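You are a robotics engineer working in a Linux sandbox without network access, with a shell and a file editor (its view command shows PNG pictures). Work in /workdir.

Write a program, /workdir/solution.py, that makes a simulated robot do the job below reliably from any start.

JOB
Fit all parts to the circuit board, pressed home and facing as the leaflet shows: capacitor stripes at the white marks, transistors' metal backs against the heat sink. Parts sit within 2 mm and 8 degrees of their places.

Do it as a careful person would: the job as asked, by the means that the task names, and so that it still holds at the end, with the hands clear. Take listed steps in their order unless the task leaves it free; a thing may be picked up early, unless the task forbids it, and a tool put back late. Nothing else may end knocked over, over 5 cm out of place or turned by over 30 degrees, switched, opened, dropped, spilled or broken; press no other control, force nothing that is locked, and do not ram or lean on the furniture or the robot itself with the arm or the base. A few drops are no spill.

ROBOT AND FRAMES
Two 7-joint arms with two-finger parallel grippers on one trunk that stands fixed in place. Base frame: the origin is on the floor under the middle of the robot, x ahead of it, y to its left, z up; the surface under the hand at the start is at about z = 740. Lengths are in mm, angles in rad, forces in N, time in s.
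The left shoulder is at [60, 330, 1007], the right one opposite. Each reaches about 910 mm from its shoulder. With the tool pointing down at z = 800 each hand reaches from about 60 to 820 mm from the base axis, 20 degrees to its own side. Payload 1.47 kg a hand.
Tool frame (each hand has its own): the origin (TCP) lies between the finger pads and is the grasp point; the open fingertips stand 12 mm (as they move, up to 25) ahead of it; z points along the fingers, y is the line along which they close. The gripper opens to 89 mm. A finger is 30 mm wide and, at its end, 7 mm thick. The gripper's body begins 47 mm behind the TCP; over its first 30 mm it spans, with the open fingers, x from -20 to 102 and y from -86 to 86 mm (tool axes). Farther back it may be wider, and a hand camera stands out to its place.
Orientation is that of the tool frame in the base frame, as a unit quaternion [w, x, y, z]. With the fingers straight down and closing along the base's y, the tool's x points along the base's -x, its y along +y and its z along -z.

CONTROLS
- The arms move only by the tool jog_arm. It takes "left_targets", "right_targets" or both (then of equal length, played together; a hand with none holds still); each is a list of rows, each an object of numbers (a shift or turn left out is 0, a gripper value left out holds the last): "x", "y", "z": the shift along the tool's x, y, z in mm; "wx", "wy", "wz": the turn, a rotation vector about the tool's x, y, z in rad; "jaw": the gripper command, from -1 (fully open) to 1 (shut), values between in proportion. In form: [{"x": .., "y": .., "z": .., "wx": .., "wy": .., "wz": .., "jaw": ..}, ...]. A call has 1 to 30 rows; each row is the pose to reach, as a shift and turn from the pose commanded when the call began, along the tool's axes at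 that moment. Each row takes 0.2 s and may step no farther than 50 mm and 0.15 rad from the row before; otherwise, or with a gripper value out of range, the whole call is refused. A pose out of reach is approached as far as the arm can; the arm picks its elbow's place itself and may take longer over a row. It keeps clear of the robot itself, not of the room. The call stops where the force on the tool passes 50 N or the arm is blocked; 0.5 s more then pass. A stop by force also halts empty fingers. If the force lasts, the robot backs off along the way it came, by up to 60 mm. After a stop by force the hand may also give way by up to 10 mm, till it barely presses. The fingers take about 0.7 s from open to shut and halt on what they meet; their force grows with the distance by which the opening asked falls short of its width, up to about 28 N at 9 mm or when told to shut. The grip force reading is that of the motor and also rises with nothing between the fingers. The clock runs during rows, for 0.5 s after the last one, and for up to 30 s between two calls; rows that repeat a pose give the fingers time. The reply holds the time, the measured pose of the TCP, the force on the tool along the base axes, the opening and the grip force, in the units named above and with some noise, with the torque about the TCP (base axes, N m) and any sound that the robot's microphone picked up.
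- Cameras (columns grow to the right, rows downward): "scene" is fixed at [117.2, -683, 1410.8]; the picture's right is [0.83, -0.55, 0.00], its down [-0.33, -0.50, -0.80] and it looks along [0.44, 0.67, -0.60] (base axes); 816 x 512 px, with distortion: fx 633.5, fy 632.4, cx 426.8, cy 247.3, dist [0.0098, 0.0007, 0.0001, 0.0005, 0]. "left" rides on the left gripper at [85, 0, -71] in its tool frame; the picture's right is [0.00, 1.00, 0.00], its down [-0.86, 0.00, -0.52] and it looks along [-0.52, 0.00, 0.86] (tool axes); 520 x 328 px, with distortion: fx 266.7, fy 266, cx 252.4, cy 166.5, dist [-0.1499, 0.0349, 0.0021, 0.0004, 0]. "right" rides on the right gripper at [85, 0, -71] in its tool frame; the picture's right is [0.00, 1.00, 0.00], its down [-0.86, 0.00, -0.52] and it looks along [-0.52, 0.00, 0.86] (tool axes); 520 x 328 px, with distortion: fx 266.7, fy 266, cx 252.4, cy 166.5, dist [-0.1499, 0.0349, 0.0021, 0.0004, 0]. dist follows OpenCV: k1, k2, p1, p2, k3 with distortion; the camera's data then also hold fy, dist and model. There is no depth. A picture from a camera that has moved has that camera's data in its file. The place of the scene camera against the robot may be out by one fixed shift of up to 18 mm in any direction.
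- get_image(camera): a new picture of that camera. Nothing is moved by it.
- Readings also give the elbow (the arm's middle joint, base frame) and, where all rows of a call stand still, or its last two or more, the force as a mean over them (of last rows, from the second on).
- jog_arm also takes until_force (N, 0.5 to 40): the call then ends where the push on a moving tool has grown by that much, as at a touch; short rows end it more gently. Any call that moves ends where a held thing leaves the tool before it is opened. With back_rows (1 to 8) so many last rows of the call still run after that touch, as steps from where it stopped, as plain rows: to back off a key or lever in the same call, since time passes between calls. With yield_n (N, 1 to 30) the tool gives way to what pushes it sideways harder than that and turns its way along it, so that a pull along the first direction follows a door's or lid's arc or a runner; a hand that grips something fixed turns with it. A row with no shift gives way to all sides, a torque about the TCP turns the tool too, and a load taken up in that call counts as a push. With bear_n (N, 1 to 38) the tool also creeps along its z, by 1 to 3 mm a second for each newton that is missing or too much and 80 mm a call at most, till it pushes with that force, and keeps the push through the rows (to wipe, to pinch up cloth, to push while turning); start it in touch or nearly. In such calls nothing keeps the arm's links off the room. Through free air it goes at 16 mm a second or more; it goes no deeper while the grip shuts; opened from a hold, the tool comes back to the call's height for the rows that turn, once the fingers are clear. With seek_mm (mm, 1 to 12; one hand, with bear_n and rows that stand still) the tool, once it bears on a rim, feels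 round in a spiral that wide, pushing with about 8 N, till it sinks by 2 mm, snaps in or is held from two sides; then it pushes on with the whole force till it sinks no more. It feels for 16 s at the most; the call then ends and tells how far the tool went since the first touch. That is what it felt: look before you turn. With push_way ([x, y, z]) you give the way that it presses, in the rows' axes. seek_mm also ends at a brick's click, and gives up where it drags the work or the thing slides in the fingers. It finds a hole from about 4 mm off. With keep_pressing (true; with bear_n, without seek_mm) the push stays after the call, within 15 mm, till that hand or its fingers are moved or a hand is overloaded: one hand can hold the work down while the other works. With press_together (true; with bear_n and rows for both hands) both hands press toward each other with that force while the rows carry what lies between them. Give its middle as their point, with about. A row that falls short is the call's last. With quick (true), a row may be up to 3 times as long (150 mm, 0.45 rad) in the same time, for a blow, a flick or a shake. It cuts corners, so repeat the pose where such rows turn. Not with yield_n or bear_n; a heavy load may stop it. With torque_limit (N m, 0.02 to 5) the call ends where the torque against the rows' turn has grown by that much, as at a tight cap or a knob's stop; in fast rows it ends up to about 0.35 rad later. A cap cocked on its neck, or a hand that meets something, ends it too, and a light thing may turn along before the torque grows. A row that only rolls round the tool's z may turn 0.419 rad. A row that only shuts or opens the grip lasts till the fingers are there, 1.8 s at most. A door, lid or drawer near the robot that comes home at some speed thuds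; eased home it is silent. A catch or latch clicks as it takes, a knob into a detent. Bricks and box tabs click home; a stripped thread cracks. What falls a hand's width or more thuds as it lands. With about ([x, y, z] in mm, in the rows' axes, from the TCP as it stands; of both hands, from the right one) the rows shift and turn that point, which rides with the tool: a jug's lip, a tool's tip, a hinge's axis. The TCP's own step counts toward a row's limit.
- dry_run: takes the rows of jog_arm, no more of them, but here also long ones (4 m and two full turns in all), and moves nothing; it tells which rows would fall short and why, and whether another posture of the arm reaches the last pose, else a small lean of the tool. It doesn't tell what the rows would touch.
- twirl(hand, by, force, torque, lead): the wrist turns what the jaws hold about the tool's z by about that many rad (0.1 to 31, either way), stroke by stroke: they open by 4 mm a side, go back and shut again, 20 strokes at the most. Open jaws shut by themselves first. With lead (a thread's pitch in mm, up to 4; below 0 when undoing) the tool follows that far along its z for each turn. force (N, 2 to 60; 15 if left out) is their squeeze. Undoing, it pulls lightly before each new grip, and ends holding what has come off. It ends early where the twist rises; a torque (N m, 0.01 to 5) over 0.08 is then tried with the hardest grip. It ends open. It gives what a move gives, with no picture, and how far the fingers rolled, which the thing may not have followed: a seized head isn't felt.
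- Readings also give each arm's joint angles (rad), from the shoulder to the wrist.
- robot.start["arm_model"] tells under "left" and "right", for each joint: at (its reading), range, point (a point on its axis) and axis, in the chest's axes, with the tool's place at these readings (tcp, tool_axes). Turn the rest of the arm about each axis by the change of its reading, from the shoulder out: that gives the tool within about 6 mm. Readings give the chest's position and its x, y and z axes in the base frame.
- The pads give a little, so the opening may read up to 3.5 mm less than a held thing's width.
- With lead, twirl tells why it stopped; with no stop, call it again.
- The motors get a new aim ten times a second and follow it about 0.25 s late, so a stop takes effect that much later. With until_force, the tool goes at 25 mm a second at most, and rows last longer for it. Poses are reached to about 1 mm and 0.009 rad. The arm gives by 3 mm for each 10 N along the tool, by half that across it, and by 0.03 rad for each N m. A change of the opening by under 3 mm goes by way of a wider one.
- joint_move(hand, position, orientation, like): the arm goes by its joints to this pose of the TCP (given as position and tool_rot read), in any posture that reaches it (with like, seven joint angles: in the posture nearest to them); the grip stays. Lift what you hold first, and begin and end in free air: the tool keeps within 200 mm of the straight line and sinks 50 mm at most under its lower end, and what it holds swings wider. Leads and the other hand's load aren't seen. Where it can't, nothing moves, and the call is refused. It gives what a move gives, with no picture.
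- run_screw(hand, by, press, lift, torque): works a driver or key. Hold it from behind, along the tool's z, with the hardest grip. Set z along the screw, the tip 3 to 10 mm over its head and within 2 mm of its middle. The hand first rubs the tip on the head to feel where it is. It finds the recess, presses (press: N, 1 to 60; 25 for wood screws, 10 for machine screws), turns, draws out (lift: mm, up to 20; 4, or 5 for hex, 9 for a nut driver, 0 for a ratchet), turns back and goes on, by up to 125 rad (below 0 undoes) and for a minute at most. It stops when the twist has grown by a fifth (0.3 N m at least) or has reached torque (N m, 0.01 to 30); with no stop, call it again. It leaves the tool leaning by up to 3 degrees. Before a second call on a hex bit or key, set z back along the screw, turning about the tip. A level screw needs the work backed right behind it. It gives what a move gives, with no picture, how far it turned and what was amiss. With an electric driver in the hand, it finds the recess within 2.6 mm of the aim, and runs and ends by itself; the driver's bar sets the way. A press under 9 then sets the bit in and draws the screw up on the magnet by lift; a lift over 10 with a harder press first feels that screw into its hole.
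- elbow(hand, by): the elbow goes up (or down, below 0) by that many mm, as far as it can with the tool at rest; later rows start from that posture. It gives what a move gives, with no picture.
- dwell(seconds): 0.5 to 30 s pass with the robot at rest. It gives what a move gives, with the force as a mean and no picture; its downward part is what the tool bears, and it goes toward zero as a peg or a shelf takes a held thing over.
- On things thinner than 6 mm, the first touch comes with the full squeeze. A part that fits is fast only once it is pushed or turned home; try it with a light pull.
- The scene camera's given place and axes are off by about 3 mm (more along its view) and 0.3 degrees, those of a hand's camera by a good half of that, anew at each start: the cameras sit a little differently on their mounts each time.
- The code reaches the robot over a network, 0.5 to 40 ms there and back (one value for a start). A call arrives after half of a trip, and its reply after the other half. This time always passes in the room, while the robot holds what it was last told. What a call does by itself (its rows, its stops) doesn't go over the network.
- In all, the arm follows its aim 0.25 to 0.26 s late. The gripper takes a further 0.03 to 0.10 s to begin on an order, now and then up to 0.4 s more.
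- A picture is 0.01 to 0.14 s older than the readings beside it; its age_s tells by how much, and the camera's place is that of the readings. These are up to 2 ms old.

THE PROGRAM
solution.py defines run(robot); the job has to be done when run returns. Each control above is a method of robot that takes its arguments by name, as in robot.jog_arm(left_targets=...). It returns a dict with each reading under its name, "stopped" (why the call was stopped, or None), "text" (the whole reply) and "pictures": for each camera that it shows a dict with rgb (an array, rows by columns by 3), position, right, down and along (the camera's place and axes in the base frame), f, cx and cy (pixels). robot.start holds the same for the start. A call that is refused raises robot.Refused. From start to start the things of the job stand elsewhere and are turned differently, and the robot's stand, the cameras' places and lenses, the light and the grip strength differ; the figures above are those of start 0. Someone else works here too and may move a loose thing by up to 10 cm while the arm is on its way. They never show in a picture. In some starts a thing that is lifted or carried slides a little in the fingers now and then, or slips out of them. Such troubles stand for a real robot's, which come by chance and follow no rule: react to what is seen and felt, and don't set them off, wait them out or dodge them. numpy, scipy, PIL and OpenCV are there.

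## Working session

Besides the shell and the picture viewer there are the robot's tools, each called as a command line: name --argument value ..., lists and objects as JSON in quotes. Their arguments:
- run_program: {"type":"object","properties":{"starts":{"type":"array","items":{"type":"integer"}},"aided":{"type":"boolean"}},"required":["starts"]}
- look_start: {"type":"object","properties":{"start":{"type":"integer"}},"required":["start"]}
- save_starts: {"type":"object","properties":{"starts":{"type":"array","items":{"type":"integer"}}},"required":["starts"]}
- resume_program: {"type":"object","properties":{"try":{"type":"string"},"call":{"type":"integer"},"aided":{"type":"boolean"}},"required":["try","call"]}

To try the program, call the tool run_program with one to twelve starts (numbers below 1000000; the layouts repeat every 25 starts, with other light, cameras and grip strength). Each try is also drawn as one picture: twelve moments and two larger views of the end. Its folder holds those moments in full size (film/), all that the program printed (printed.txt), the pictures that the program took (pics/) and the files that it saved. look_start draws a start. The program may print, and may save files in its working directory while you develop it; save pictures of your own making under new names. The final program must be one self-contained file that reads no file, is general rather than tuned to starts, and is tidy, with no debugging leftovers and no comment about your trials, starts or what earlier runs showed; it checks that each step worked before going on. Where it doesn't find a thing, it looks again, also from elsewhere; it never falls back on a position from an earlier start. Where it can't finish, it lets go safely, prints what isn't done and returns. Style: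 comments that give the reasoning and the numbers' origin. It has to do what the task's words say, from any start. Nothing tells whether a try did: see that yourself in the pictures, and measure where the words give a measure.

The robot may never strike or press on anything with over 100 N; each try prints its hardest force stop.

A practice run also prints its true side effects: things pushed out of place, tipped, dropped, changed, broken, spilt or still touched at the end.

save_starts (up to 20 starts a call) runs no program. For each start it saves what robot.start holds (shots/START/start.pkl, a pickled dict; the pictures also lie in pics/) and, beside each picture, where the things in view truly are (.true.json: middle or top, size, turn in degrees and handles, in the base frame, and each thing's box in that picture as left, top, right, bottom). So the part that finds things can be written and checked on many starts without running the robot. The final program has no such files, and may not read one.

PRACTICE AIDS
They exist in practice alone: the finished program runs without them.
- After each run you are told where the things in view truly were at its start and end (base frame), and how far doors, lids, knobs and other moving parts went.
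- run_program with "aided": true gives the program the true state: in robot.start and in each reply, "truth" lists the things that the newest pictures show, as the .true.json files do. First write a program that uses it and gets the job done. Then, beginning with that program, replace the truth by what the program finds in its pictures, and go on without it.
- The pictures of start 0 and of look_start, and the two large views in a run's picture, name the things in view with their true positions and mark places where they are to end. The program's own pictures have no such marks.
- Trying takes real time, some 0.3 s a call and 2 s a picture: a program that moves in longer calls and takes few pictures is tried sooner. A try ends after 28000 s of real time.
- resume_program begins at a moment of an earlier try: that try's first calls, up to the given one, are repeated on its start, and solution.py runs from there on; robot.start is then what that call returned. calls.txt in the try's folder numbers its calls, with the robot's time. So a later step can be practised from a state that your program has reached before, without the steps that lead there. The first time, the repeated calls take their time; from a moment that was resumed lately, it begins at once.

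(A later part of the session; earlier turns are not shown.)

```bash
cd /workdir; wc -l src/*.py; cat src/m8*.py
```

```text
   169 src/m0_geometry.py
    68 src/m1_bench.py
   257 src/m2_parts.py
   203 src/m3_picture.py
   416 src/m4_fit.py
   332 src/m5_arm.py
   220 src/m6_cell.py
   262 src/m7_plan.py
   448 src/m8_job.py
  2375 total


# ---------------------------------------------------------------- handling a part

TOUCH = 8.0  # N: a move that should meet nothing ends at this push
PUSHES = (11, 18, 25, 32)  # N: parts snap home at 10 to 25; a push that starts far from its force overshoots


def widest_spare(T, width, boxes, choices):
    """The widest of these openings (a side) that leaves the hand at T a gap of 1 mm; else the last."""
    room = [gaps(hands(T[None], np.array([width]), spare), boxes, 1)[0] for spare in choices]
    return next((spare for spare, gap in zip(choices, room) if gap >= 1), choices[-1])


def still_there(arm, part, boxes):
    """Whether the hand that is about to take a part sees it where it was; someone may have moved it."""
    view = View(arm.photograph(), part.middle, part.kind.radius + 10, boxes)
    fit = Fit(part.kind, part.pose, [view])
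    return fit.colour > -0.8 or fit.outline > 0.35


def close_on(arm, T, width):
    """Takes the open fingers along their length to T and shuts them on something so wide."""
    opened = arm.width
    try:
        for goal, step in ((T @ shift(-22 * Z), 12), (T, 5)):
            if arm.slide(goal, step, until_force=TOUCH) and norm((arm.tool - T)[:3, 3]) > 2.5:
                raise Setback("the fingers met something on their way")
        arm.set_width(0)
        if not max(0.6, width - 7) < arm.width < width + 4:
            raise Setback("the fingers did not close on it as they should")
    except Setback:
        let_go(arm, (opened - arm.width) / 2)
        raise


def let_go(arm, spare):
    """Opens the fingers by spare a side and draws them back along their length."""
    arm.set_width(arm.width + GIVE + 2 * spare)
    if arm.held:
        arm.held.pose, arm.held = arm.tool @ arm.grip, None
    arm.slide(arm.tool @ shift(-60 * Z), 12, until_force=2 * TOUCH)


def rock(arm, pivots, turns):
    """Turns the held part about one of these pivots, by its rotation vector or as far as the hand has room."""
    width, around = arm.width, arm.cell.things()[len(GROUND):]
    steps = shift(pivots) @ pose(turn(np.multiply.outer([0.35, 0.7, 1], turns))) @ shift(-pivots) @ arm.tool
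    room = gaps(placed(steps.reshape(-1, 4, 4), hand_boxes(width)), around).reshape(3, -1)
    best = np.argmax(room[-1] - 100 * np.isinf(arm.solve(steps[-1])[1]))
    for goal, gap in zip(steps[:, best], room[:, best]):
        if gap > -4 and arm.width < width + 6:  # fingers that are prised farther apart have lost their hold
            arm.slide(goal, 1)


def pull_free(arm):
    """Lifts the part just taken straight up. The pull is light, as the fixture weighs only about 11 N."""
    cell, part, T = arm.cell, arm.held, arm.tool
    foot, axis = part.pose[:3, 3], part.pose[:3, 2]

    def stuck():
        return arm.nudge(30 * Z, step=5, until_force=TOUCH)

    if not stuck():
        return
    if cell.jammed(part):
        # Rocking it over its rim by 0.7 rad, and back 10 mm higher, levers its pins out of the foam.
        # The fingers can only rock it the way they close, so the grasp has to be chosen for that.
        sides = unit(T[:3, 1] * (1, 1, 0)) * [[1], [-1]]
        rock(arm, foot + (arm.width / 2 + 2) * sides, 0.7 * np.cross(Z, sides))
        if not stuck():
            return
        arm.slide(shift(10 * Z) @ T, 0.5, until_force=2 * TOUCH)
    elif part.standing and support(foot) == FOAM_TOP:
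        cell.jams.append(part.middle)
    elif part.standing:  # pins that lean in their holes bind till the part is set upright
        rock(arm, np.array([[*foot[:2], support(foot)]]), [np.arccos(min(1, axis[2])) * unit(np.cross(axis, Z))])
    if stuck():
        let_go(arm, PICK_SPARE)
        raise Setback("it could not be lifted")


def pick_up(arm, part, grasp):
    cell, others = arm.cell, arm.cell.things(but=part)
    arm.other.park()
    T = part.pose @ grasp.pose
    arm.set_width(grasp.width + 2 * widest_spare(T, grasp.width, others, (7, 5, 3.5, PICK_SPARE)))
    arm.travel(hovering(arm, T))
    if not still_there(arm, part, others):
        raise Setback("it was moved")
    part.failed_grasps.append(grasp.pose)  # this matters only if it has to be picked up again
    close_on(arm, T, grasp.width)
    arm.held, arm.grip, arm.held_width = part, inv(arm.tool) @ part.pose, arm.width
    pull_free(arm)
    if arm.slide(shift(25 * Z) @ hovering(arm, T), 20):
        raise Setback("it could not be lifted")


def showing_poses(holder):
    """How to show the held part to the other hand's camera: a tool pose, two further rolls, that hand's pose.

    The fingers point down and toward the camera, which looks a little into their tips, with the bench behind.
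    """
    viewer, cell, kind = holder.other, holder.cell, holder.held.kind
    middle, obstacles = apply(holder.grip, kind.middle), cell.obstacles()
    places, place_costs = stations(holder, 120)
    axes = compass(rad(RANDOM.uniform(-40, 40, 120) - 90 * holder.sign), -rad(RANDOM.uniform(25, 55, 120)))
    T = pose(facing(axes, Z), places - axes * middle[2])
    q, cost = holder.solve(T)
    # All that the hand and its load sweep as the wrist rolls.
    swept = placed(pose(turn(rad(np.arange(0, 360, 30))[:, None] * Z)), holder.load()).reshape(-1, 4, 4)
    cost += place_costs + np.where(gaps(holder.body(q, T, swept), obstacles) > 22, 0, np.inf)
    R = downward_turns((20, 35, 50, 65), 30)
    views = R @ CAMERA_VIEW
    for i in np.argsort(cost)[:min(30, np.isfinite(cost).sum())]:
        slant = np.arccos(views @ axes[i])
        j = np.flatnonzero(abs(slant - rad(105)) < rad(20))
        V = pose(R[j], places[i] - (135 + kind.radius + norm(middle[:2])) * views[j] - R[j] @ CAMERA)
        p, more = viewer.solve(V)
        holding = holder.body(q[i:i + 1], T[i:i + 1], swept)[0]
        room = gaps(viewer.body(p, V, hand_boxes(OPEN)), np.concatenate([obstacles, holding]))
        plain = np.isin(cast(places[i], views[j], cell.things())[1], (FOAM, MAT))  # thin pins need a plain background
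        more += 3 * abs(slant[j] - rad(105)) + 3 * views[j, 2] - plain + np.where(room > 18, 0, np.inf)
        if np.isfinite(more).any():
            V = V[more.argmin()]
            # The fingers hide the tool's y sides; its own camera sees the x side.
            toward = pose(facing(axes[i], apply(V, CAMERA) - places[i]), T[i, :3, 3])
            rolls = np.array([(20, 140, 215), (35, 155, 230)]) + 55 * (kind.radius > 50)  # the heat sink: broadside
            for poses in toward @ pose(turn(rad(np.r_[rolls, -rolls])[..., None] * Z)):
                joints, awkward = holder.solve(poses)
                if np.isfinite(awkward).all():
                    order = np.argsort(joints[:, 6] * (1 if holder.joints[6] < 0 else -1))
                    return poses[order[0]], joints[order[1:], 6], V
    raise NoWay("there is no room to look at it in the fingers")


def fit_in_hand(kind, grip, lead, width, views):
    """Fits a part that is between the pads, at about grip, when they are so far apart.

    lead tells how sure the look on the bench was of the way it faces.
    """
    outer = kind.points[kind.few]

    def doubt(G):
        # Some of it is between the pads, and touches both.
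        x, y, z = np.moveaxis(apply(G, outer), -1, 0)
        between = (abs(x) < PAD_HALF) & (z < tip(width))
        miss = sum(abs(np.where(between, s * y, -15).max(1) - width / 2) for s in (1, -1))
        turned = np.minimum(1, angle(inv(grip) @ G) / 2) ** 2
        # It can't have turned over between them. Here it is half hidden, and metal mirrors the dark hand.
        flipped = G[:, 1, :3] @ grip[1, :3] < -0.3
        surprise = np.clip(lead, 5, SURE) * turned + 3 * lead * flipped
        return 0.03 * np.maximum(miss - 3, 0) + surprise / kind.areas.sum()

    def prior(G):
        # Pads that are on flat faces hold them square and in the middle.
        axis, size, bulk, _ = max(kind.holds, key=lambda h: abs(G[1, :3] @ h[0]))
        skew = cross(axis, G[1, :3])
        if norm(skew) > 0.25 or abs(size - width) > 3:
            return np.zeros(4)
        return np.r_[150 * skew * (1, 1, not kind.round), 4 * apply(G, bulk[:3, 3])[1]]

    # It may have swung round the closing axis, or been mistaken for one of its lookalikes.
    starts = np.repeat(np.r_[[grip] * len(kind.lookalikes), grip @ kind.lookalikes], 200 // len(kind.lookalikes), 0)
    swings = pose(turn(RANDOM.normal(0, 0.35, (len(starts), 1)) * Y))
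    pads = shift((tip(width) - 6) * Z)
    starts = np.r_[jiggle(kind, starts, 2, 0.08), jiggle(kind, pads @ swings @ inv(pads) @ starts, 3, 0.2)]
    return best_fit(kind, starts, views, [grip], doubt, prior)


def align(pictures, tools, width, load):
    """Corrects the place that the other hand's pictures were taken from, by the holder's dark fingers in them.

    Away from the board the two arms' readings disagree by up to 4 mm, more than a pin is thick.
    """
    match, reach = 0, 10
    for picture, T in zip(pictures, tools):
        middle = apply(T, (tip(width) - 15) * Z)
        view = View(picture, middle, 50, [])
        axes, eye = view.camera[:3, :3], view.camera[:3, 3]
        fingers, part = (cast(eye, view.rays().reshape(-1, 3) @ axes.T, placed(T, boxes))[0].reshape(view.depth.shape)
                         for boxes in (hand_boxes(width)[:4], load))
        mask = np.float32(fingers < 1e3)
        outline = cv2.GaussianBlur(mask, (0, 0), 3) - cv2.GaussianBlur(mask, (0, 0), 1)
        outline *= 1 - cv2.dilate(mask * (part < fingers), np.ones((13, 13), np.uint8))
        match += cv2.matchTemplate(np.minimum(view.rgb.max(2), 160), outline[reach:-reach, reach:-reach], cv2.TM_CCOEFF)
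    match *= np.exp(-((np.indices(match.shape) / reach - 1) ** 2).sum(0) / 2)  # small errors are likelier
    offset = axes[:, :2] @ (reach - np.array(cv2.minMaxLoc(match)[3])) * norm(middle - eye) / view.focal
    for picture in pictures:
        picture.reported = shift(picture.arm.base[:3, :3] @ offset) @ picture.reported


def show(holder):
    """Views of the held part: one from the holder's own camera, and three from the other hand's."""
    viewer, kind, things = holder.other, holder.held.kind, holder.cell.things()
    viewer.park()
    T, rolls, V = showing_poses(holder)
    holder.travel(T)
    shots = [(holder.photograph(), holder.tool)]
    viewer.set_width(OPEN)
    viewer.travel(V)
    shots.append((viewer.photograph(), holder.tool))
    for roll in rolls:
        holder.roll_to(roll)
        shots.append((viewer.photograph(), holder.tool))
    viewer.park()
    if kind.radius < 50:  # the heat sink hides too much of the fingers, and is large enough to do without
        align(*zip(*shots[1:]), holder.width, placed(holder.grip, kind.boxes))
    return [View(picture, apply(T @ holder.grip, kind.middle), 1.3 * kind.radius + 18, things, T,
                 other_arm=picture.arm is viewer) for picture, T in shots]


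def insist(action, *arguments):
    """Tries a move that picks its poses at random, till it finds a way."""
    for _ in range(3):
        with contextlib.suppress(NoWay):
            return action(*arguments)
    return action(*arguments)


def inspect(holder):
    """Measures how the part sits in the fingers."""
    views = insist(show, holder)
    part = holder.held
    fit = fit_in_hand(part.kind, holder.grip, part.lead, holder.width + GIVE, views)
    # A pose that is all but hidden has little against it, but no score. A poor likeness will do if two looks agree.
    if fit.quality > 0.5 and fit.score > 0:
        expected, holder.grip = holder.grip, fit.pose
        if fit.quality > 0.75 or difference(part.kind, fit.pose, expected) < 2.5:
            return
    raise Setback("it can't be made out in the fingers")


def hand_over(giver, grasp, P):
    """Passes the part to the other hand, which takes it by grasp while it is at P."""
    taker, part = giver.other, giver.held
    giver.travel(P @ inv(giver.grip))
    spare = widest_spare(grasp.pose, grasp.width, placed(inv(giver.grip), hand_boxes(giver.width)), (7, 5, 4))
    taker.set_width(grasp.width + 2 * spare)
    taker.travel(P @ grasp.pose @ shift(-60 * Z))
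    P = giver.tool @ giver.grip
    close_on(taker, P @ grasp.pose, grasp.width)
    giver.held, taker.held, taker.grip, taker.held_width = None, part, inv(taker.tool) @ P, taker.width
    let_go(giver, 4)
    giver.park()


def bear_down(arm, force, rows=2, **options):
    """Pushes straight down with so many N; returns what ended the push, or ""."""
    return arm.jog([{}] * rows, bear_n=force, push_way=(-arm.tool[2, :3]).tolist(), **options)["stopped"] or ""


def press_home(arm, goal):
    """Sets the pins over their holes and presses. True if the part is then fast; else it is lifted again."""
    T, kind, cell, socket = goal @ inv(arm.grip), arm.held.kind, arm.cell, goal[2, 3] > 0

    def height():
        return (arm.tool @ arm.grip)[2, 3] - goal[2, 3]

    # The heat sink's place is only 1.4 mm behind the transistors, which may lean: it passes their tops farther back.
    aside = 3 * X * (kind.radius > 50)
    arm.travel(shift(ABOVE * Z + aside) @ T)
    cell.snapped = False
    # Long moves end up to 1 mm off, so a short one follows.
    for above, step in (((kind.pin_length + 5) * Z + aside, 12), ((kind.pin_length + 2.5) * Z, 4)):
        arm.slide(shift(above) @ T, step, until_force=TOUCH)
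    if height() < kind.pin_length + 4:
        # A light touch first: a hard push on pins that miss their holes would lever the part round in the fingers.
        arm.slide(shift(-3 * Z) @ T, 1.5, until_force=3)
        rim = min(height(), kind.pin_length)
        entered = cell.snapped or rim < kind.pin_length - 4
        # Blades that have found a socket's tight slots stop as if on its rim, and a wide spiral would wedge them.
        # A plain push tells the two apart: it sinks them by over 1.5 mm, or not at all.
        if socket and not entered:
            bear_down(arm, 10, 12, yield_n=1.5)
            entered = cell.snapped or rim - height() > 1.2
        for spiral in (1.5, 4) if socket else (4,):
            if not entered:  # pins that merely catch on the board's face also sink, by about 1 mm
                felt = "it sank" in bear_down(arm, 12, seek_mm=spiral)
                entered = cell.snapped or rim - height() > (1.7 if felt else 3)
        for force in PUSHES if lean(T) < rad(25) else PUSHES[:2]:  # with more, a leaning hand tips the part over
            if entered and not cell.snapped:
                bear_down(arm, force, 8, yield_n=1.5)  # giving way sideways, it neither jams nor drags the fixture
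    # A light pull, twice: the first stop may be no more than the push letting up.
    if cell.snapped or all(arm.nudge(8 * Z, step=1.2, until_force=4) for _ in range(2)):
        return True
    arm.nudge((ABOVE - height()) * Z, step=5, until_force=TOUCH)
    cell.follow_board([arm.photograph()])
    return False


def press_on(cell, part):
    """Presses with shut fingertips on top of a part that stands in its holes: that levels it and sends it home."""
    top, others = apply(part.pose, part.kind.height * Z), cell.things(but=part)
    # One fingertip, 7 mm thick, goes over the part's middle, so that a thin card doesn't meet the seam.
    T = (pose(downward_turns((0,), 90), top)[:, None] @ shift(np.array([3 * Y, -3 * Y]) - tip(0) * Z)).reshape(-1, 4, 4)
    low = shift(-3 * Z) @ T
    cost = abs(T[:, 0, 0]) + np.where(gaps(placed(low, hand_boxes(0)), others, 2) > 1, 0, np.inf)
    costs = np.array([cost + arm.solve(T)[1] + arm.solve(shift(ABOVE * Z) @ T)[1] + arm.parked for arm in cell.arms])
    if np.isinf(costs.min()):
        return
    i, k = np.unravel_index(costs.argmin(), costs.shape)
    arm = cell.arms[i]
    arm.other.park()
    arm.travel(shift(ABOVE * Z) @ T[k])
    arm.set_width(0)
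    too_high = arm.slide(shift(6 * Z) @ T[k], 12, until_force=TOUCH)
    if not too_high and arm.slide(shift(-6 * Z) @ T[k], 1.5, until_force=3):
        for force in PUSHES:
            if force < 20 or not cell.snapped:
                bear_down(arm, force, 6, yield_n=1.5)
    arm.nudge(ABOVE * Z)


def lay_down(arm):
    """Lays the held part down at a free place within easy reach, the hand as upright as its faces allow."""
    cell, kind = arm.cell, arm.held.kind
    up = CUBE_TURNS[(CUBE_TURNS @ inv(arm.grip)[:3, 2])[:, 2].argmin()]
    R = turn(RANDOM.uniform(0, 2 * np.pi, (400, 1)) * Z) @ up
    places = RANDOM.uniform((-100, -320, 0), (70, 320, 0), (400, 3))
    P = pose(R, places - R @ kind.middle)
    corners = apply(P, kind.corners)
    floor = support(corners, RIMS).max(1)
    P[:, 2, 3] += floor - corners[..., 2].min(1)
    T = P @ inv(arm.grip)
    T[:, 2, 3] += np.maximum(0, 2 - gaps(placed(T, hand_boxes(arm.width + 12)), BENCH))
    others = cell.things(but=arm.held)[len(GROUND):]
    cost = (np.maximum(arm.solve(T)[1], arm.solve(hovering(arm, T))[1]) + (floor - support(corners).min(1)) / 2
            - gaps(placed(T, arm.load()), others, 45) / 8 + (floor != FOAM_TOP))
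    T = T[cost.argmin()]
    arm.other.park()
    arm.travel(shift(ABOVE * Z) @ T)
    arm.slide(shift(-3 * Z) @ T, 8, until_force=3)
    let_go(arm, 5)


def fit_part(plan, part):
    """Brings one part home, by as many handovers as it takes."""
    arm, grasp = plan.best_pick(part)
    pick_up(arm, part, grasp)
    misses = 0  # with each press that fails, another grasp becomes more worth a handover
    for _ in range(8):
        arm = plan.cell.holder()
        try:
            inspect(arm)
            held = grasp_list([(inv(arm.grip), arm.width + GIVE, 1.5 * misses)])
            costs = plan.fitting_costs(arm, held, least=0)[:, 0]
            passing = plan.handover(arm, held) if costs.min() > 3 else None
            if passing and passing[0].cost < costs.min():
                hand_over(arm, *passing)
                misses = 0
            elif np.isinf(costs.min()) or misses == 4:
                break
            elif press_home(arm, plan.home @ part.kind.ways[costs.argmin()]):
                let_go(arm, widest_spare(arm.tool, arm.width + GIVE, plan.hard, (4, 2.5, RELEASE_SPARE)))
                return
            else:
                misses += 1
        except Setback:
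            if not plan.cell.holder():
                raise
    raise Setback("it can't be brought home as it is held")


def check_fitted(cell, part, home):
    """Looks whether the part stands at its home, facing the right way. Only two looks that both deny it count."""
    kind, middle, others = part.kind, apply(home, part.kind.middle), cell.things(but=part)
    for _ in range(2):
        part.pose = home
        pictures = cell.close_pictures(middle, kind.radius)
        cell.follow_board(pictures)
        best = locate(kind, middle, pictures, others, seeds=[home])
        if best:
            there = Fit(kind, *refine(kind, home, best.views, (3, 2, 2)))
            elsewhere = difference(kind, best.pose, home) > 6 or norm(apply(best.pose, kind.middle) - middle) > 3
            beaten = elsewhere and best.quality > 1 and best.score > there.score + SURE / 2
            if there.quality > 0.6 and abs(apply(there.pose, kind.middle) - middle).max() < 2.5 and not beaten:
                return
            part.pose = best.pose
    raise Setback("it does not sit in its place as it should")


def recover(cell):
    """After a setback nothing stays in the fingers."""
    arm = cell.holder()
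    with contextlib.suppress(Setback):
        if arm:
            insist(lay_down, arm)
    with contextlib.suppress(Setback):
        if cell.holder():  # straight down, then
            arm.nudge(-300 * Z, until_force=3)
            let_go(arm, 5)


def fill(cell, kind, home):
    """Fits a part of this kind to its home; returns why it couldn't be done, or None."""
    plan, reason, cell.snapped = Plan(cell, kind, home), None, False
    for _ in range(12):
        part = None
        try:
            part = cell.next_part(kind)
            if not part:
                return "it was not found"
            # It may have left the fingers with its pins in the holes, and need no more than a push.
            proud = np.clip(part.pose[2, 3] - home[2, 3], 0, kind.pin_length - 2)
            in_holes = difference(kind, shift(-proud * Z) @ part.pose, home) < 5
            if in_holes:
                press_on(cell, part)
            if not (in_holes and cell.snapped):
                fit_part(plan, part)
                if cell.snapped and not kind.on_legs:  # the holes have play enough for a part to snap in askew
                    press_on(cell, part)
            if not cell.snapped:
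                raise Setback("it did not snap home")
            check_fitted(cell, part, home)
            part.pose = part.home = home
            return None
        except Setback as setback:
            reason = str(setback)
        recover(cell)
        if part in cell.parts:
            part.setbacks += 1
            if part.setbacks == 4:  # it may be no such part at all
                cell.give_up(part)
    return reason


def run(robot):
    cell = Cell(robot)
    try:
        cell.survey()
    except Setback as setback:
        print(f"Nothing was fitted: {setback}.")
        return

    def left_over(places):
        return [(kind, home, reason) for kind, home, *_ in places if (reason := fill(cell, kind, home))]

    # What can't be done in its turn gets another before the next step's parts are in the way, and a last at the end.
    todo = []
    for kind in cell.kinds:
        todo += left_over(left_over((kind, home) for home in kind.homes))
    todo = left_over(todo)
    for arm in cell.arms:
        with contextlib.suppress(Setback):
            arm.park()
    for kind, home, reason in todo:
        print(f"Not fitted: the {kind.name} at {home[:2, 3]} mm from the board's middle; {reason}.")
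```

```bash
cd /workdir; cat src/m5*.py src/m6*.py
```

```text
# ---------------------------------------------------------------- hands and arms

OPEN = 89.0  # the widest opening, from the task
CAMERA = np.array([85.0, 0, -71])  # its place and view in the tool frame, from the task
CAMERA_VIEW = unit([-0.5165, 0, 0.8563])
PAD_HALF = 15.5  # half a finger's width
GIVE = 0.3  # by so much the opening reads less than what is held
FINGER_BOXES = 8  # so many of the hand's boxes are fingers and their links


def tip(width):
    """How far the fingertips stand ahead of the TCP: they swing on links 55 mm long."""
    return np.sqrt(55.0 ** 2 - (35.5 - (OPEN - np.minimum(width, OPEN)) / 2) ** 2) - 30


def hand_boxes(width, opened=None):
    """The hand in its tool frame; with opened, all that the fingers sweep between the two."""
    inner, outer, end = width / 2, (opened or width) / 2, tip(width)
    back = tip(opened or width) - 41
    fingers = [box((-x, x), (s * a, s * b), z, FINGER) for x, a, b, z in (
        (PAD_HALF, inner, outer + 6.5, (back, end)),  # pad
        (8.5, inner + 6.5, outer + 14, (back, end - 8)),  # rib
        (14, inner, outer + 32, (back - 13, end - 41)),  # knuckle
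        (14, 0, max(57, outer + 45), (-70, back - 13))) for s in (1, -1)]
    return np.array(fingers + [
        box((-26, 34), (-54, 54), (-80, -42)), box((-38, 40), (-54, 54), (-155, -70)),  # body
        box((-58, -30), (-25, 25), (-122, -80)),  # plug
        box((72, 113), (-16, 16), (-100, -62), FINGER), box((30, 95), (-8, 8), (-145, -88), FINGER),  # camera
        box((-46, 46), (-46, 46), (-300, -150))])  # wrist


def downward_turns(leans, step):
    """Tool rotations that lean from straight down by these degrees to eight sides, each rolled all round."""
    tilts = [rad(a) * compass(t) for a in leans for t in (rad(np.arange(0, 360, 45)) if a else [0])]
    return (turn(tilts)[:, None] @ turn(rad(np.arange(0, 360, step))[:, None] * Z) @ DOWN).reshape(-1, 3, 3)


def limb(a, b, radius):
    """Boxes round the stretches from a to b."""
    T = pose(facing(b - a, Z + 0.01 * X), (a + b) / 2)
    T[:, 3, :2], T[:, 3, 2], T[:, 3, 3] = radius, norm(b - a, axis=1) / 2 + 0.7 * radius, UNKNOWN
    return T


class Arm:
    """One arm: its kinematics, what it holds and its ways of moving."""

    def __init__(self, cell, side):
        self.cell, self.side = cell, side
        self.sign = 1 if side == "left" else -1
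        self.other = None
        self.held = None  # the part in the fingers
        self.grip = None  # its pose in the tool frame
        self.held_width = 0.0  # the opening read when it was taken
        self.parked = False
        self.balance = np.zeros(3)  # its camera's colour cast
        self.model = cell.robot.start["arm_model"][side]
        self.zero, self.range = np.array(self.model["at"]), np.array(self.model["range"])
        self.set_frames(shift((0, 0, TABLE_HEIGHT - TABLE)), np.eye(4))

    def set_frames(self, base, mount):
        """base: the board's pose in this arm's readings; mount: the camera's true pose against its given one."""
        self.base, self.mount = base, mount
        start, m = self.cell.robot.start, self.model
        chest = inv(base) @ pose(np.array(start["chest axes"]).T, start["chest position"])
        self.points = apply(chest, m["point"])
        self.axes = unit(np.array(m["axis"]) @ chest[:3, :3].T)
        K = np.cross(np.eye(3), self.axes[:, None])
        self.rodrigues = np.stack([np.broadcast_to(np.eye(3), K.shape), K, K @ K], 1).reshape(7, 3, 9)
        self.tool_at_zero = chest @ pose(Rotation.from_matrix(np.array(m["tool_axes"]).T).as_matrix(), m["tcp"])
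        self.shoulder = self.points[1]

    def reading(self, name):
        return self.cell.readings[f"{self.side}_{name}"]

    @property
    def tool(self):
        w, *xyz = self.reading("tool_rot")
        return inv(self.base) @ pose(Rotation.from_quat([*xyz, w]).as_matrix(), self.reading("position"))

    @property
    def width(self):
        return self.reading("gripper_width")

    @property
    def joints(self):
        return np.array(self.reading("joint angles"))

    def forward(self, q):
        """Tool poses, and the joints' points and axes, for a stack of joint angles."""
        d = (q - self.zero).T
        turns = (np.stack([np.ones_like(d), np.sin(d), 1 - np.cos(d)], -1) @ self.rodrigues).reshape(7, len(q), 3, 3)
        for j in range(1, 7):
            turns[j] = turns[j - 1] @ turns[j]
        # A joint's own turn leaves its point and its axis where they are.
        axes, links = ((turns.reshape(7, 3 * len(q), 3) @ v[..., None]).reshape(7, len(q), 3) for v in (
            self.axes, np.diff(self.points, axis=0, append=self.tool_at_zero[None, :3, 3])))
        ends = self.points[0] + np.cumsum(links, 0)
        return pose(turns[6] @ self.tool_at_zero[:3, :3], ends[6]), (ends - links).swapaxes(0, 1), axes.swapaxes(0, 1)

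    def solve(self, T, rounds=22):
        """Joint angles for tool poses, elbow up, and how awkward they are (inf: out of reach).

        Damped least squares. The spare freedom keeps the arm in one upright plane, except
        where the upper arm leans back: then it leans straight back, not out toward the wall.
        """
        wrist = apply(T, (0, 0, -250)) - self.shoulder
        q = np.tile([0, 0.2, 0, 1.3, 0, 1.0, 0], (len(T), 1))
        heading = np.arctan2(wrist[:, 1], wrist[:, 0])
        q[:, 0] = heading * self.axes[0, 2]
        cost = np.full(len(T), np.inf)
        live = np.flatnonzero(norm(wrist, axis=1) < 760)
        if not len(live):
            return q, cost
        goal, a = T[live], q[live]
        now, _, axes = self.forward(a)
        roll = now[:, :3, :3].swapaxes(1, 2) @ goal[:, :3, :3]
        a[:, 6] += (np.arctan2(roll[:, 1, 0] - roll[:, 0, 1], roll[:, 0, 0] + roll[:, 1, 1])
                    * (axes[:, 6] * now[:, :3, 2]).sum(1))
        for k in range(rounds):
            now, points, axes = self.forward(a)
            error = np.c_[(goal - now)[:, :3, 3] / 300,
                          cross(now[:, :3, :3].swapaxes(1, 2), goal[:, :3, :3].swapaxes(1, 2)).sum(1) / 2]
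            Jt = np.concatenate([cross(axes, now[:, None, :3, 3] - points) / 300, axes], 2)
            J = Jt.swapaxes(1, 2)
            wish = np.zeros_like(a)
            if k < rounds - 4:
                back = np.clip((0.15 - a[:, 1]) / 0.4, 0, 1) * (heading[live] * self.sign < 0)
                wish[:, 0], wish[:, 2] = -0.6 * back * a[:, 0], -0.6 * (1 - back) * a[:, 2]
            step = wish + (Jt @ np.linalg.solve(J @ Jt + 1e-3 * np.eye(6),
                                                error[..., None] - J @ wish[..., None]))[..., 0]
            a += step * np.minimum(1, 0.6 / (abs(step).max(1, keepdims=True) + 1e-9))
            a[:, :6] = np.clip(a[:, :6], self.range[:6, 0] + 0.1, self.range[:6, 1] - 0.1)
        a[:, 6] = (a[:, 6] + np.pi) % (2 * np.pi) - np.pi
        # The elbow is all but straight at 0.65, the wrist's axes line up at 0, the roll ends at 3.05.
        good = ((norm(error, axis=1) < 0.004) & (angle(inv(now) @ goal) < 0.1)
                & (a[:, 3] > 0.68) & (a[:, 5] > 0.15) & (abs(a[:, 6]) < 2.92))
        awkward = (3 * np.maximum(0, 0.95 - a[:, 3]) + 4 * np.maximum(0, 0.4 - a[:, 5])
                   + np.maximum(0, abs(a[:, 6]) - 2.5) + 0.5 * np.maximum(0, abs(a[:, 4]) - 1.6)
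                   + 2 * np.maximum(0, a[:, 5] - 2.4) + 4 * np.maximum(0, a[:, 3] - 2.7))
        q[live], cost[live] = a, np.where(good, awkward, np.inf)
        return q, cost

    def links(self, q):
        """Boxes round the upper arm, the elbow, the forearm and the wrist's motor."""
        _, p, axes = self.forward(q)
        along = axes[:, 4] * np.sign(((p[:, 4] - p[:, 3]) * axes[:, 4]).sum(1, keepdims=True))
        bend = p[:, 4] - 340 * along
        return np.stack([limb(p[:, 1], p[:, 2], 62), limb(bend, p[:, 4], 50),
                         limb(p[:, 3] - 85 * axes[:, 3], p[:, 3] + 85 * axes[:, 3], 50),
                         limb(p[:, 4] - 35 * axes[:, 5], p[:, 4] + 35 * axes[:, 5], 48)], 1)

    def load(self):
        """The hand and what it holds, in the tool frame."""
        boxes = hand_boxes(self.width)
        return np.concatenate([boxes, placed(self.grip, self.held.kind.boxes)]) if self.held else boxes

    def body(self, q, T=None, load=None):
        """All boxes of the arm in these postures."""
        T = self.forward(q)[0] if T is None else T
        return np.concatenate([placed(T, self.load() if load is None else load), self.links(q)], 1)

    def body_now(self):
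        return self.body(self.joints[None], self.tool[None])[0]

    def resting_room(self):
        """The parked arm's boxes, grown by the 50 mm that the robot wants between its arms."""
        boxes = self.body(self.solve(self.rest_pose()[None])[0], load=hand_boxes(OPEN))[0]
        boxes[:, 3, :3] += 50
        return boxes

    def photograph(self):
        return Picture(self.cell.robot.get_image(camera=self.side)["pictures"][self.side], self)

    def jog(self, rows, **guards):
        self.parked &= all(set(row) == {"jaw"} for row in rows)
        return self.cell.command("jog_arm", **{f"{self.side}_targets": rows}, **guards)

    def set_width(self, width):
        if width < OPEN or self.width < OPEN - 3:
            self.jog([{"jaw": float(np.clip(1 - 2 * width / OPEN, -1, 1))}])

    def slide(self, T, step=25.0, rest=1, **guards):
        """Goes straight to a pose by steps of so many mm a row; returns why it stopped early, or None."""
        D = inv(self.tool) @ T
        whole = np.r_[D[:3, 3], Rotation.from_matrix(D[:3, :3]).as_rotvec()]
        n = int(np.clip(np.ceil(max(norm(whole[:3]) / step, norm(whole[3:]) / 0.12)), 1, 30 - rest))
        rows = [dict(zip(("x", "y", "z", "wx", "wy", "wz"), map(float, whole * min(1, (k + 1) / n))))
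                for k in range(n + rest)]
        return self.jog(rows, **guards)["stopped"]

    def nudge(self, by, **options):
        """Slides by a shift along the board's axes."""
        return self.slide(shift(by) @ self.tool, **options)

    def path_is_free(self, a, b, obstacles, margin):
        """Whether the joints may go evenly from a to b, also by joint_move's own limits."""
        s = np.linspace(0, 1, 6 + int(8 * abs(a - b).max()))[:, None]
        q = a + s * (b - a)
        T = self.forward(q)[0]
        p = T[:, :3, 3]
        if norm(p - p[0] - s * (p[-1] - p[0]), axis=1).max() > 180 or p[:, 2].min() < p[[0, -1], 2].min() - 40:
            return False
        body = self.body(q, T)
        for boxes in obstacles:  # it keeps the margin, or draws away where an end of the path is nearer
            room = gaps(body, boxes)
            ends = np.where(s[:, 0] < 0.5, room[0], room[-1])
            if (room < np.minimum(margin, ends - 2 + 2 * margin * np.minimum(s, 1 - s)[:, 0])).any():
                return False
        return True

    def way_points(self, T):
        """Where the hand is, T, and poses to go by: at rest, and above, behind and all round these two."""
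        ends, hubs = np.array([self.tool, T]), [self.rest_pose(), self.rest_pose(True)]
        if self.held:  # also low over the foam
            hubs += [pose(turn(np.pi * Z) @ DOWN, (-40, self.sign * 220, z)) for z in (90, 140)]
        inward = unit((self.shoulder - ends[:, :3, 3]) * (1, 1, 0))
        aside = shift(RANDOM.normal((-20, 30 * self.sign, 50), 50, (7, 1, 3))) @ ends
        return np.concatenate([ends, hubs, shift(110 * Z + 60 * inward) @ ends, ends @ shift(-70 * Z), *aside])

    def travel(self, T, margins=(20, 20, 9)):
        """Goes to a pose through free air, by the quickest chain of way points that is clear."""
        stops, obstacles = self.way_points(T), (self.cell.things(), self.cell.unexplored, self.other.body_now())
        q, awkward = self.solve(stops)
        if np.isinf(awkward[1]):
            raise NoWay("a pose is out of reach")
        room = gaps(self.body(q, stops), np.concatenate(obstacles))
        q[0], awkward[0] = self.joints, 0
        awkward[2:][room[2:] < margins[0]] = np.inf
        if self.held:  # a part that slips from high up or near the tray's rim may end on the floor
            x, y, z = stops[:, :3, 3].T
            awkward += np.maximum(0, z - 140) / 30 + np.maximum(0, np.maximum(-100 - x, abs(y) - 280)) / 15
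        # A leg takes a second, and another for each rad. Legs are checked only as they are needed.
        times = 1 + abs(q[:, None] - q).max(2) + (awkward[:, None] + awkward) / 2
        clear, at, refusals = set(), 0, 0
        while at != 1:
            onward, way = dijkstra(times, indices=1, return_predecessors=True)[1], [at]
            while way[-1] not in (1, -9999):
                way.append(onward[way[-1]])
            if way[-1] != 1:
                if len(margins) == 1:
                    raise NoWay("no free way for the arm")
                return self.travel(T, margins[1:])
            for a, b in sorted(set(itertools.pairwise(way)) - clear, key=min):
                if not self.path_is_free(q[a], q[b], obstacles, margins[0]):
                    times[a, b] = times[b, a] = np.inf
                    break
                clear.add((a, b))
            else:
                if self.swing(stops[way[1]], q[way[1]]):
                    at = way[1]
                    continue
                times[at, way[1]] = times[way[1], at] = np.inf
                refusals += 1
                if refusals == 4:
                    raise NoWay("the robot refuses to go there")

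    def swing(self, T, q):
        """Goes by the joints to a pose and posture; False if the robot refuses.

        With a load, joint_move takes no turn of much over 2.5 rad, so long ways are cut up.
        """
        way = np.linspace(self.joints, q, 13)
        poses = self.forward(way)[0]
        turning = max(angle(inv(poses[:-1]) @ poses[1:]).sum(), abs(way[-1] - way[0]).max())
        legs = min(4, int(turning / 2.2) + 1) if self.held else 1
        poses[-1], self.parked = T, False
        for k in range(12 // legs, 13, 12 // legs):
            goal = self.base @ poses[k]
            *xyz, w = Rotation.from_matrix(goal[:3, :3]).as_quat()
            try:
                reply = self.cell.command("joint_move", hand=self.side, position=goal[:3, 3].tolist(),
                                          orientation=[float(c) for c in (w, *xyz)], like=way[k].tolist())
            except NoWay:
                return False
            if reply["stopped"]:
                raise Setback(f"the arm was stopped on its way: {reply['stopped']}")
        return True

    def roll_to(self, angle7):
        """Turns the last joint alone."""
        q = np.r_[self.joints[:6], angle7]
        now, then = self.forward(np.array([self.joints, q]))[0]
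        if not self.swing(self.tool @ inv(now) @ then, q):
            raise NoWay("the wrist could not be turned")

    def rest_pose(self, ahead=False):
        """High up beside the arm's own shoulder, or ahead of it; the wrist's roll is in mid-range."""
        place = (400, self.sign * 270, 1020) if ahead else (300, self.sign * 380, 1020)
        return inv(self.base) @ pose(turn(np.pi * Z) @ DOWN, place)

    def draw_elbow_in(self):
        """Takes the posture that solve() prefers, with the tool where it is."""
        q, cost = self.solve(self.tool[None])
        q[0, 6] = np.clip(self.joints[6] + (q[0, 6] - self.joints[6] + np.pi) % (2 * np.pi) - np.pi, -2.9, 2.9)
        T = self.forward(q)[0][0]
        if norm(T[:3, 3] - self.tool[:3, 3]) < 20:
            self.swing(T, q[0])

    def park(self):
        if not self.parked:
            self.travel(self.rest_pose())
            self.parked = True

    def viewpoints(self, target, distance, leans=(0, 20, 40)):
        """Reachable, free tool poses whose camera looks at target: poses, view directions, joints, costs."""
        R, obstacles = downward_turns(leans, 30), self.cell.obstacles()
        views = R @ CAMERA_VIEW
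        T = pose(R, target - distance * views - R @ CAMERA)
        keep = (views[:, 2] < -0.6) & (gaps(placed(T, hand_boxes(OPEN)), obstacles) > 22)
        T, views = T[keep], views[keep]
        q, cost = self.solve(T)
        keep = np.isfinite(cost) & (gaps(self.links(q), obstacles) > 25)
        return T[keep], views[keep], q[keep], (cost + np.arccos(np.clip(-T[:, 2, 2], -1, 1)))[keep]

    def photograph_from(self, poses, q):
        """Pictures from these poses, always going on to the nearest one; unreachable ones are left out."""
        todo, pictures = list(range(len(poses))), []
        if todo:
            self.other.park()
            self.set_width(OPEN)
        while todo:
            k = min(todo, key=lambda k: abs(q[k] - self.joints).max())
            todo.remove(k)
            try:
                self.travel(poses[k])
            except Setback:
                continue
            pictures.append(self.photograph())
        return pictures


# ---------------------------------------------------------------- the workplace

class Cell:
    """The robot, and all that is known about the things on the bench."""

    def __init__(self, robot):
        self.robot, self.readings = robot, robot.start
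        self.left, self.right = self.arms = [Arm(self, "left"), Arm(self, "right")]
        self.left.other, self.right.other = self.right, self.left
        self.kinds, self.parts = kinds_in_order(), []
        self.gone = {}  # for a kind, where a part of it was before it fell or was moved
        self.blanks = []  # kinds and places where a part was thought to be, and wasn't
        self.jams = []  # places where a part stuck in the foam
        self.snapped = False  # whether a part was heard to snap home
        self.bare_board = None  # its print, as first seen
        self.bench = self.leaflet = np.zeros((0, 4, 4))
        # Where the hands don't go for lack of knowledge: at first, low over the bench and into its far half.
        self.unexplored = np.array([box((200, 1200), (-900, 900), (-90, 60)), box((660, 1200), (-900, 900), (0, 260))])

    def command(self, name, **arguments):
        """Moves the robot, and notices a snap or a part that has left the fingers."""
        try:
            reply = self.readings = getattr(self.robot, name)(**arguments)
        except self.robot.Refused as refusal:
            raise NoWay(f"the robot refused a move: {refusal}") from refusal
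        self.snapped |= "snap" in reply["text"]
        arm = self.holder()
        if arm and arm.width < 0.5 * arm.held_width - 0.3:
            arm.held.pose = arm.tool @ arm.grip
            self.forget(arm.held)
            arm.held = None
            raise Setback("it slipped out of the fingers")
        if name == "joint_move" and "left the tool" in (reply["stopped"] or "") and not arm:
            return self.command(name, **arguments)  # late news of a slip that was noticed before
        return reply

    def holder(self):
        return next((arm for arm in self.arms if arm.held), None)

    def jammed(self, part):
        return part.standing and any(norm(part.middle - at) < 22 for at in self.jams)

    def forget(self, part):
        self.parts.remove(part)
        self.gone[part.kind] = np.r_[part.middle[:2], support(part.middle) + 10]

    def fixed(self):
        """The bench, the leaflet and the scene camera."""
        camera = apply(inv(self.right.base), self.robot.start["pictures"]["scene"]["position"])
        return np.concatenate([self.bench, self.leaflet, box(*(camera[:, None] + [-40, 40]))[None]])

    def things(self, but=None):
        """The boxes of all that stands on the bench."""
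        held = [arm.held for arm in self.arms]
        return np.concatenate([self.fixed()] + [p.boxes() for p in self.parts if p is not but and p not in held])

    def obstacles(self):
        return np.concatenate([self.things(), self.unexplored])

    def loose(self, but):
        return np.concatenate([np.zeros((0, 4, 4))] + [p.boxes() for p in self.parts if not p.fitted and p is not but])

    def nearer_arm(self, point):
        return min(self.arms, key=lambda arm: norm(point - arm.shoulder))

    def find_board(self):
        """Looks from above till the board shows, and takes its frame for both arms."""
        for arm in self.arms:
            arm.draw_elbow_in()
        for x, y, lean in ((420, 0, -12), (420, -150, 0), (420, 150, 0), (330, 0, -25), (520, 0, -20)):
            arm = self.left if y > 0 else self.right
            # The camera is on the robot's side of the hand, so that it looks down and ahead.
            T = pose(turn(-rad(lean) * Y) @ DOWN, (x, y, 320))
            for picture in arm.photograph_from([T], arm.solve(T[None])[0]):
                for board in rough_board_poses(picture)[:1]:
                    for a in self.arms:
                        a.set_frames(a.base @ board, a.mount)
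                    self.bench = np.concatenate([BENCH, ROOM])
                    self.unexplored = np.concatenate([LOOSE_LAYER, LEAFLET_ROOM])
                    return arm
        raise Setback("the circuit board was not found")

    def calibrate(self, arm):
        """Five views of the board with the wrist turned far apart fix the camera's place on the hand."""
        pictures, taken = [], []
        for count in (5, 3, 3):
            T, views, q, cost = arm.viewpoints(np.zeros(3), 215, (0, 15, 30))
            features = np.c_[T[:, :3, 0], 1.5 * views]
            k = spread_out(features, cost - 3 * views[:, 2] ** 2, count, taken, 2.0)
            taken += list(features[k])
            pictures += arm.photograph_from(T[k], q[k])
            if calibrate(arm, pictures) >= 4:
                return pictures
        raise Setback(f"the {arm.side} camera could not be calibrated on the board")

    def overview(self, arm, scatter=0.0):
        """Pictures of the arm's half of the bench, each from another side than its neighbours."""
        poses, joints, taken = [], [], []
        for x, y in ((-130, 70), (-130, 230), (-120, 400), (20, 420), (-10, 300), (0, 170),
                     (150, 70), (160, 230), (150, 390)):
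            place = np.array([x, arm.sign * y, MAT_TOP]) + RANDOM.normal(0, scatter, 3) * (1, 1, 0)
            T, views, q, cost = arm.viewpoints(place, 250, (0, 20))
            cost += RANDOM.normal(0, scatter / 60, len(T)) - 3 * views[:, 2] ** 2  # steep views are best
            for k in spread_out(views, cost, 1, taken[-2:], 0.6):
                poses.append(T[k])
                joints.append(q[k])
                taken.append(views[k])
        return arm.photograph_from(poses, joints)

    def survey(self):
        """Finds the board, the leaflet and the parts."""
        first, of_board, pictures = self.find_board(), [], []
        for arm in (first, first.other):
            of_board += self.calibrate(arm)
            own = self.overview(arm)
            arm.balance = colour_balance(own)
            pictures += of_board[-5::3] + own
        self.bare_board = board_print(of_board, BENCH)
        T, sureness = find_leaflet(pictures)
        if sureness > 0.5:
            self.leaflet, self.unexplored = placed(T, LEAFLET), LOOSE_LAYER
        self.take_stock(pictures)

    def follow_board(self, pictures):
        """The fixture and its tray stand loose. If these pictures show that they were dragged, the frame goes along.

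        A board that has not moved seems to have by up to 1.5 mm; pins find their holes from farther off than that.
        """
        T, likeness = board_movement(self.bare_board, board_print(pictures, self.things()))
        if likeness > 0.17 and norm(apply(T, RING_POINTS) - RING_POINTS, axis=1).max() > 2:
            self.leaflet = placed(inv(T), self.leaflet)
            for arm in self.arms:
                arm.set_frames(arm.base @ T, arm.mount)

    def take_stock(self, pictures):
        """Finds all loose parts anew in pictures of the whole bench."""
        self.parts, self.blanks = [p for p in self.parts if p.fitted], []
        wanted = {kind: len(kind.homes) - sum(p.kind is kind for p in self.parts) for kind in self.kinds}
        self.parts += find_parts(wanted, pictures, self.things())

    def bench_pictures(self):
        return self.overview(self.left, 35) + self.overview(self.right, 35)

    def close_pictures(self, place, radius, count=3):
        """Pictures of a place from different sides, as close as the open hand can safely come."""
        arm, pictures = self.nearer_arm(place), []
        for arm, distance in itertools.product((arm, arm.other), 165 + 0.65 * radius + np.array([0, 50])):
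            T, views, q, cost = arm.viewpoints(place, distance)
            others = self.things()
            others = others[norm(others[:, :3, 3] - place, axis=1) > 0.6 * radius]
            # Views that something stands in the way of cost more.
            cost += [3 * np.mean(cast(eye, unit(place + 8 * AROUND[100::20] - eye), others)[0] < distance - radius)
                     for eye in apply(T, CAMERA)]
            k = spread_out(views, cost + RANDOM.normal(0, 0.3, len(T)), count - len(pictures))
            pictures += arm.photograph_from(T[k], q[k])
            if len(pictures) == count:
                break
        return pictures

    def look_at(self, part, least):
        """Measures a loose part and its neighbours from close by; False, and forgotten, if it isn't there."""
        pictures = []
        for _ in range(2):  # a second look where the first leaves doubt
            pictures += self.close_pictures(part.middle, part.kind.radius)
            for p in self.parts:
                near = norm(p.middle - part.middle) < p.kind.radius + part.kind.radius + 30
                if near and p is not part and not p.fitted:
                    fit = locate(p.kind, p.middle, pictures, self.things(but=p), seeds=[p.pose])
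                    p.pose = fit.pose if fit and fit.quality > 0.9 else p.pose
            fit = locate(part.kind, part.middle, pictures, self.things(but=part), seeds=[part.pose])
            if not fit or fit.quality < 0.5 or fit.quality > 1.1 and fit.lead > SURE / 2:
                break
        if fit and fit.quality > least:
            part.pose, part.lead = fit.pose, min(fit.lead, 5 * SURE)
            return True
        self.give_up(part)
        return False

    def give_up(self, part):
        self.blanks.append((part.kind, part.middle))
        self.forget(part)

    def search(self, kind, pictures, least):
        """A part that these pictures hint at and a close look bears out, or None."""
        for part in find_parts({kind: 3}, pictures, self.things(), 0.6, [at for k, at in self.blanks if k is kind]):
            self.parts.append(part)
            there = self.look_at(part, least)
            self.gone.pop(kind, None)
            if there:
                return part
        return None

    def known_part(self, kind, least):
        """A loose part of this kind, of those seen so far. One that is gone can't be far, and may be in the way."""
        while True:
            if kind in self.gone:
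                part = (self.search(kind, self.close_pictures(self.gone.pop(kind), 140, 4), least)
                        or self.search(kind, self.bench_pictures(), least))
                if part:
                    return part
            parts = [p for p in self.parts if p.kind is kind and not p.fitted]
            if not parts:
                return None
            # What lies on the board goes first, then what lies clear of the others.
            part = min(parts, key=lambda p: p.setbacks - 9 * (support(p.middle) > FOAM_TOP)
                       - gaps(p.boxes()[None], self.loose(p), 15)[0] / 20)
            if self.look_at(part, least):
                return part

    def next_part(self, kind):
        """A loose part of this kind, just measured; None if none is found on the whole bench."""
        part = self.known_part(kind, 0.9)
        for least in (0.9, 0.8, 0.65):  # the later, the poorer a likeness is worth a try
            if not part:
                pictures = self.bench_pictures()
                self.take_stock(pictures)  # it may have been taken for something else
                part = self.known_part(kind, least) or self.search(kind, pictures, least)
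        return part
```

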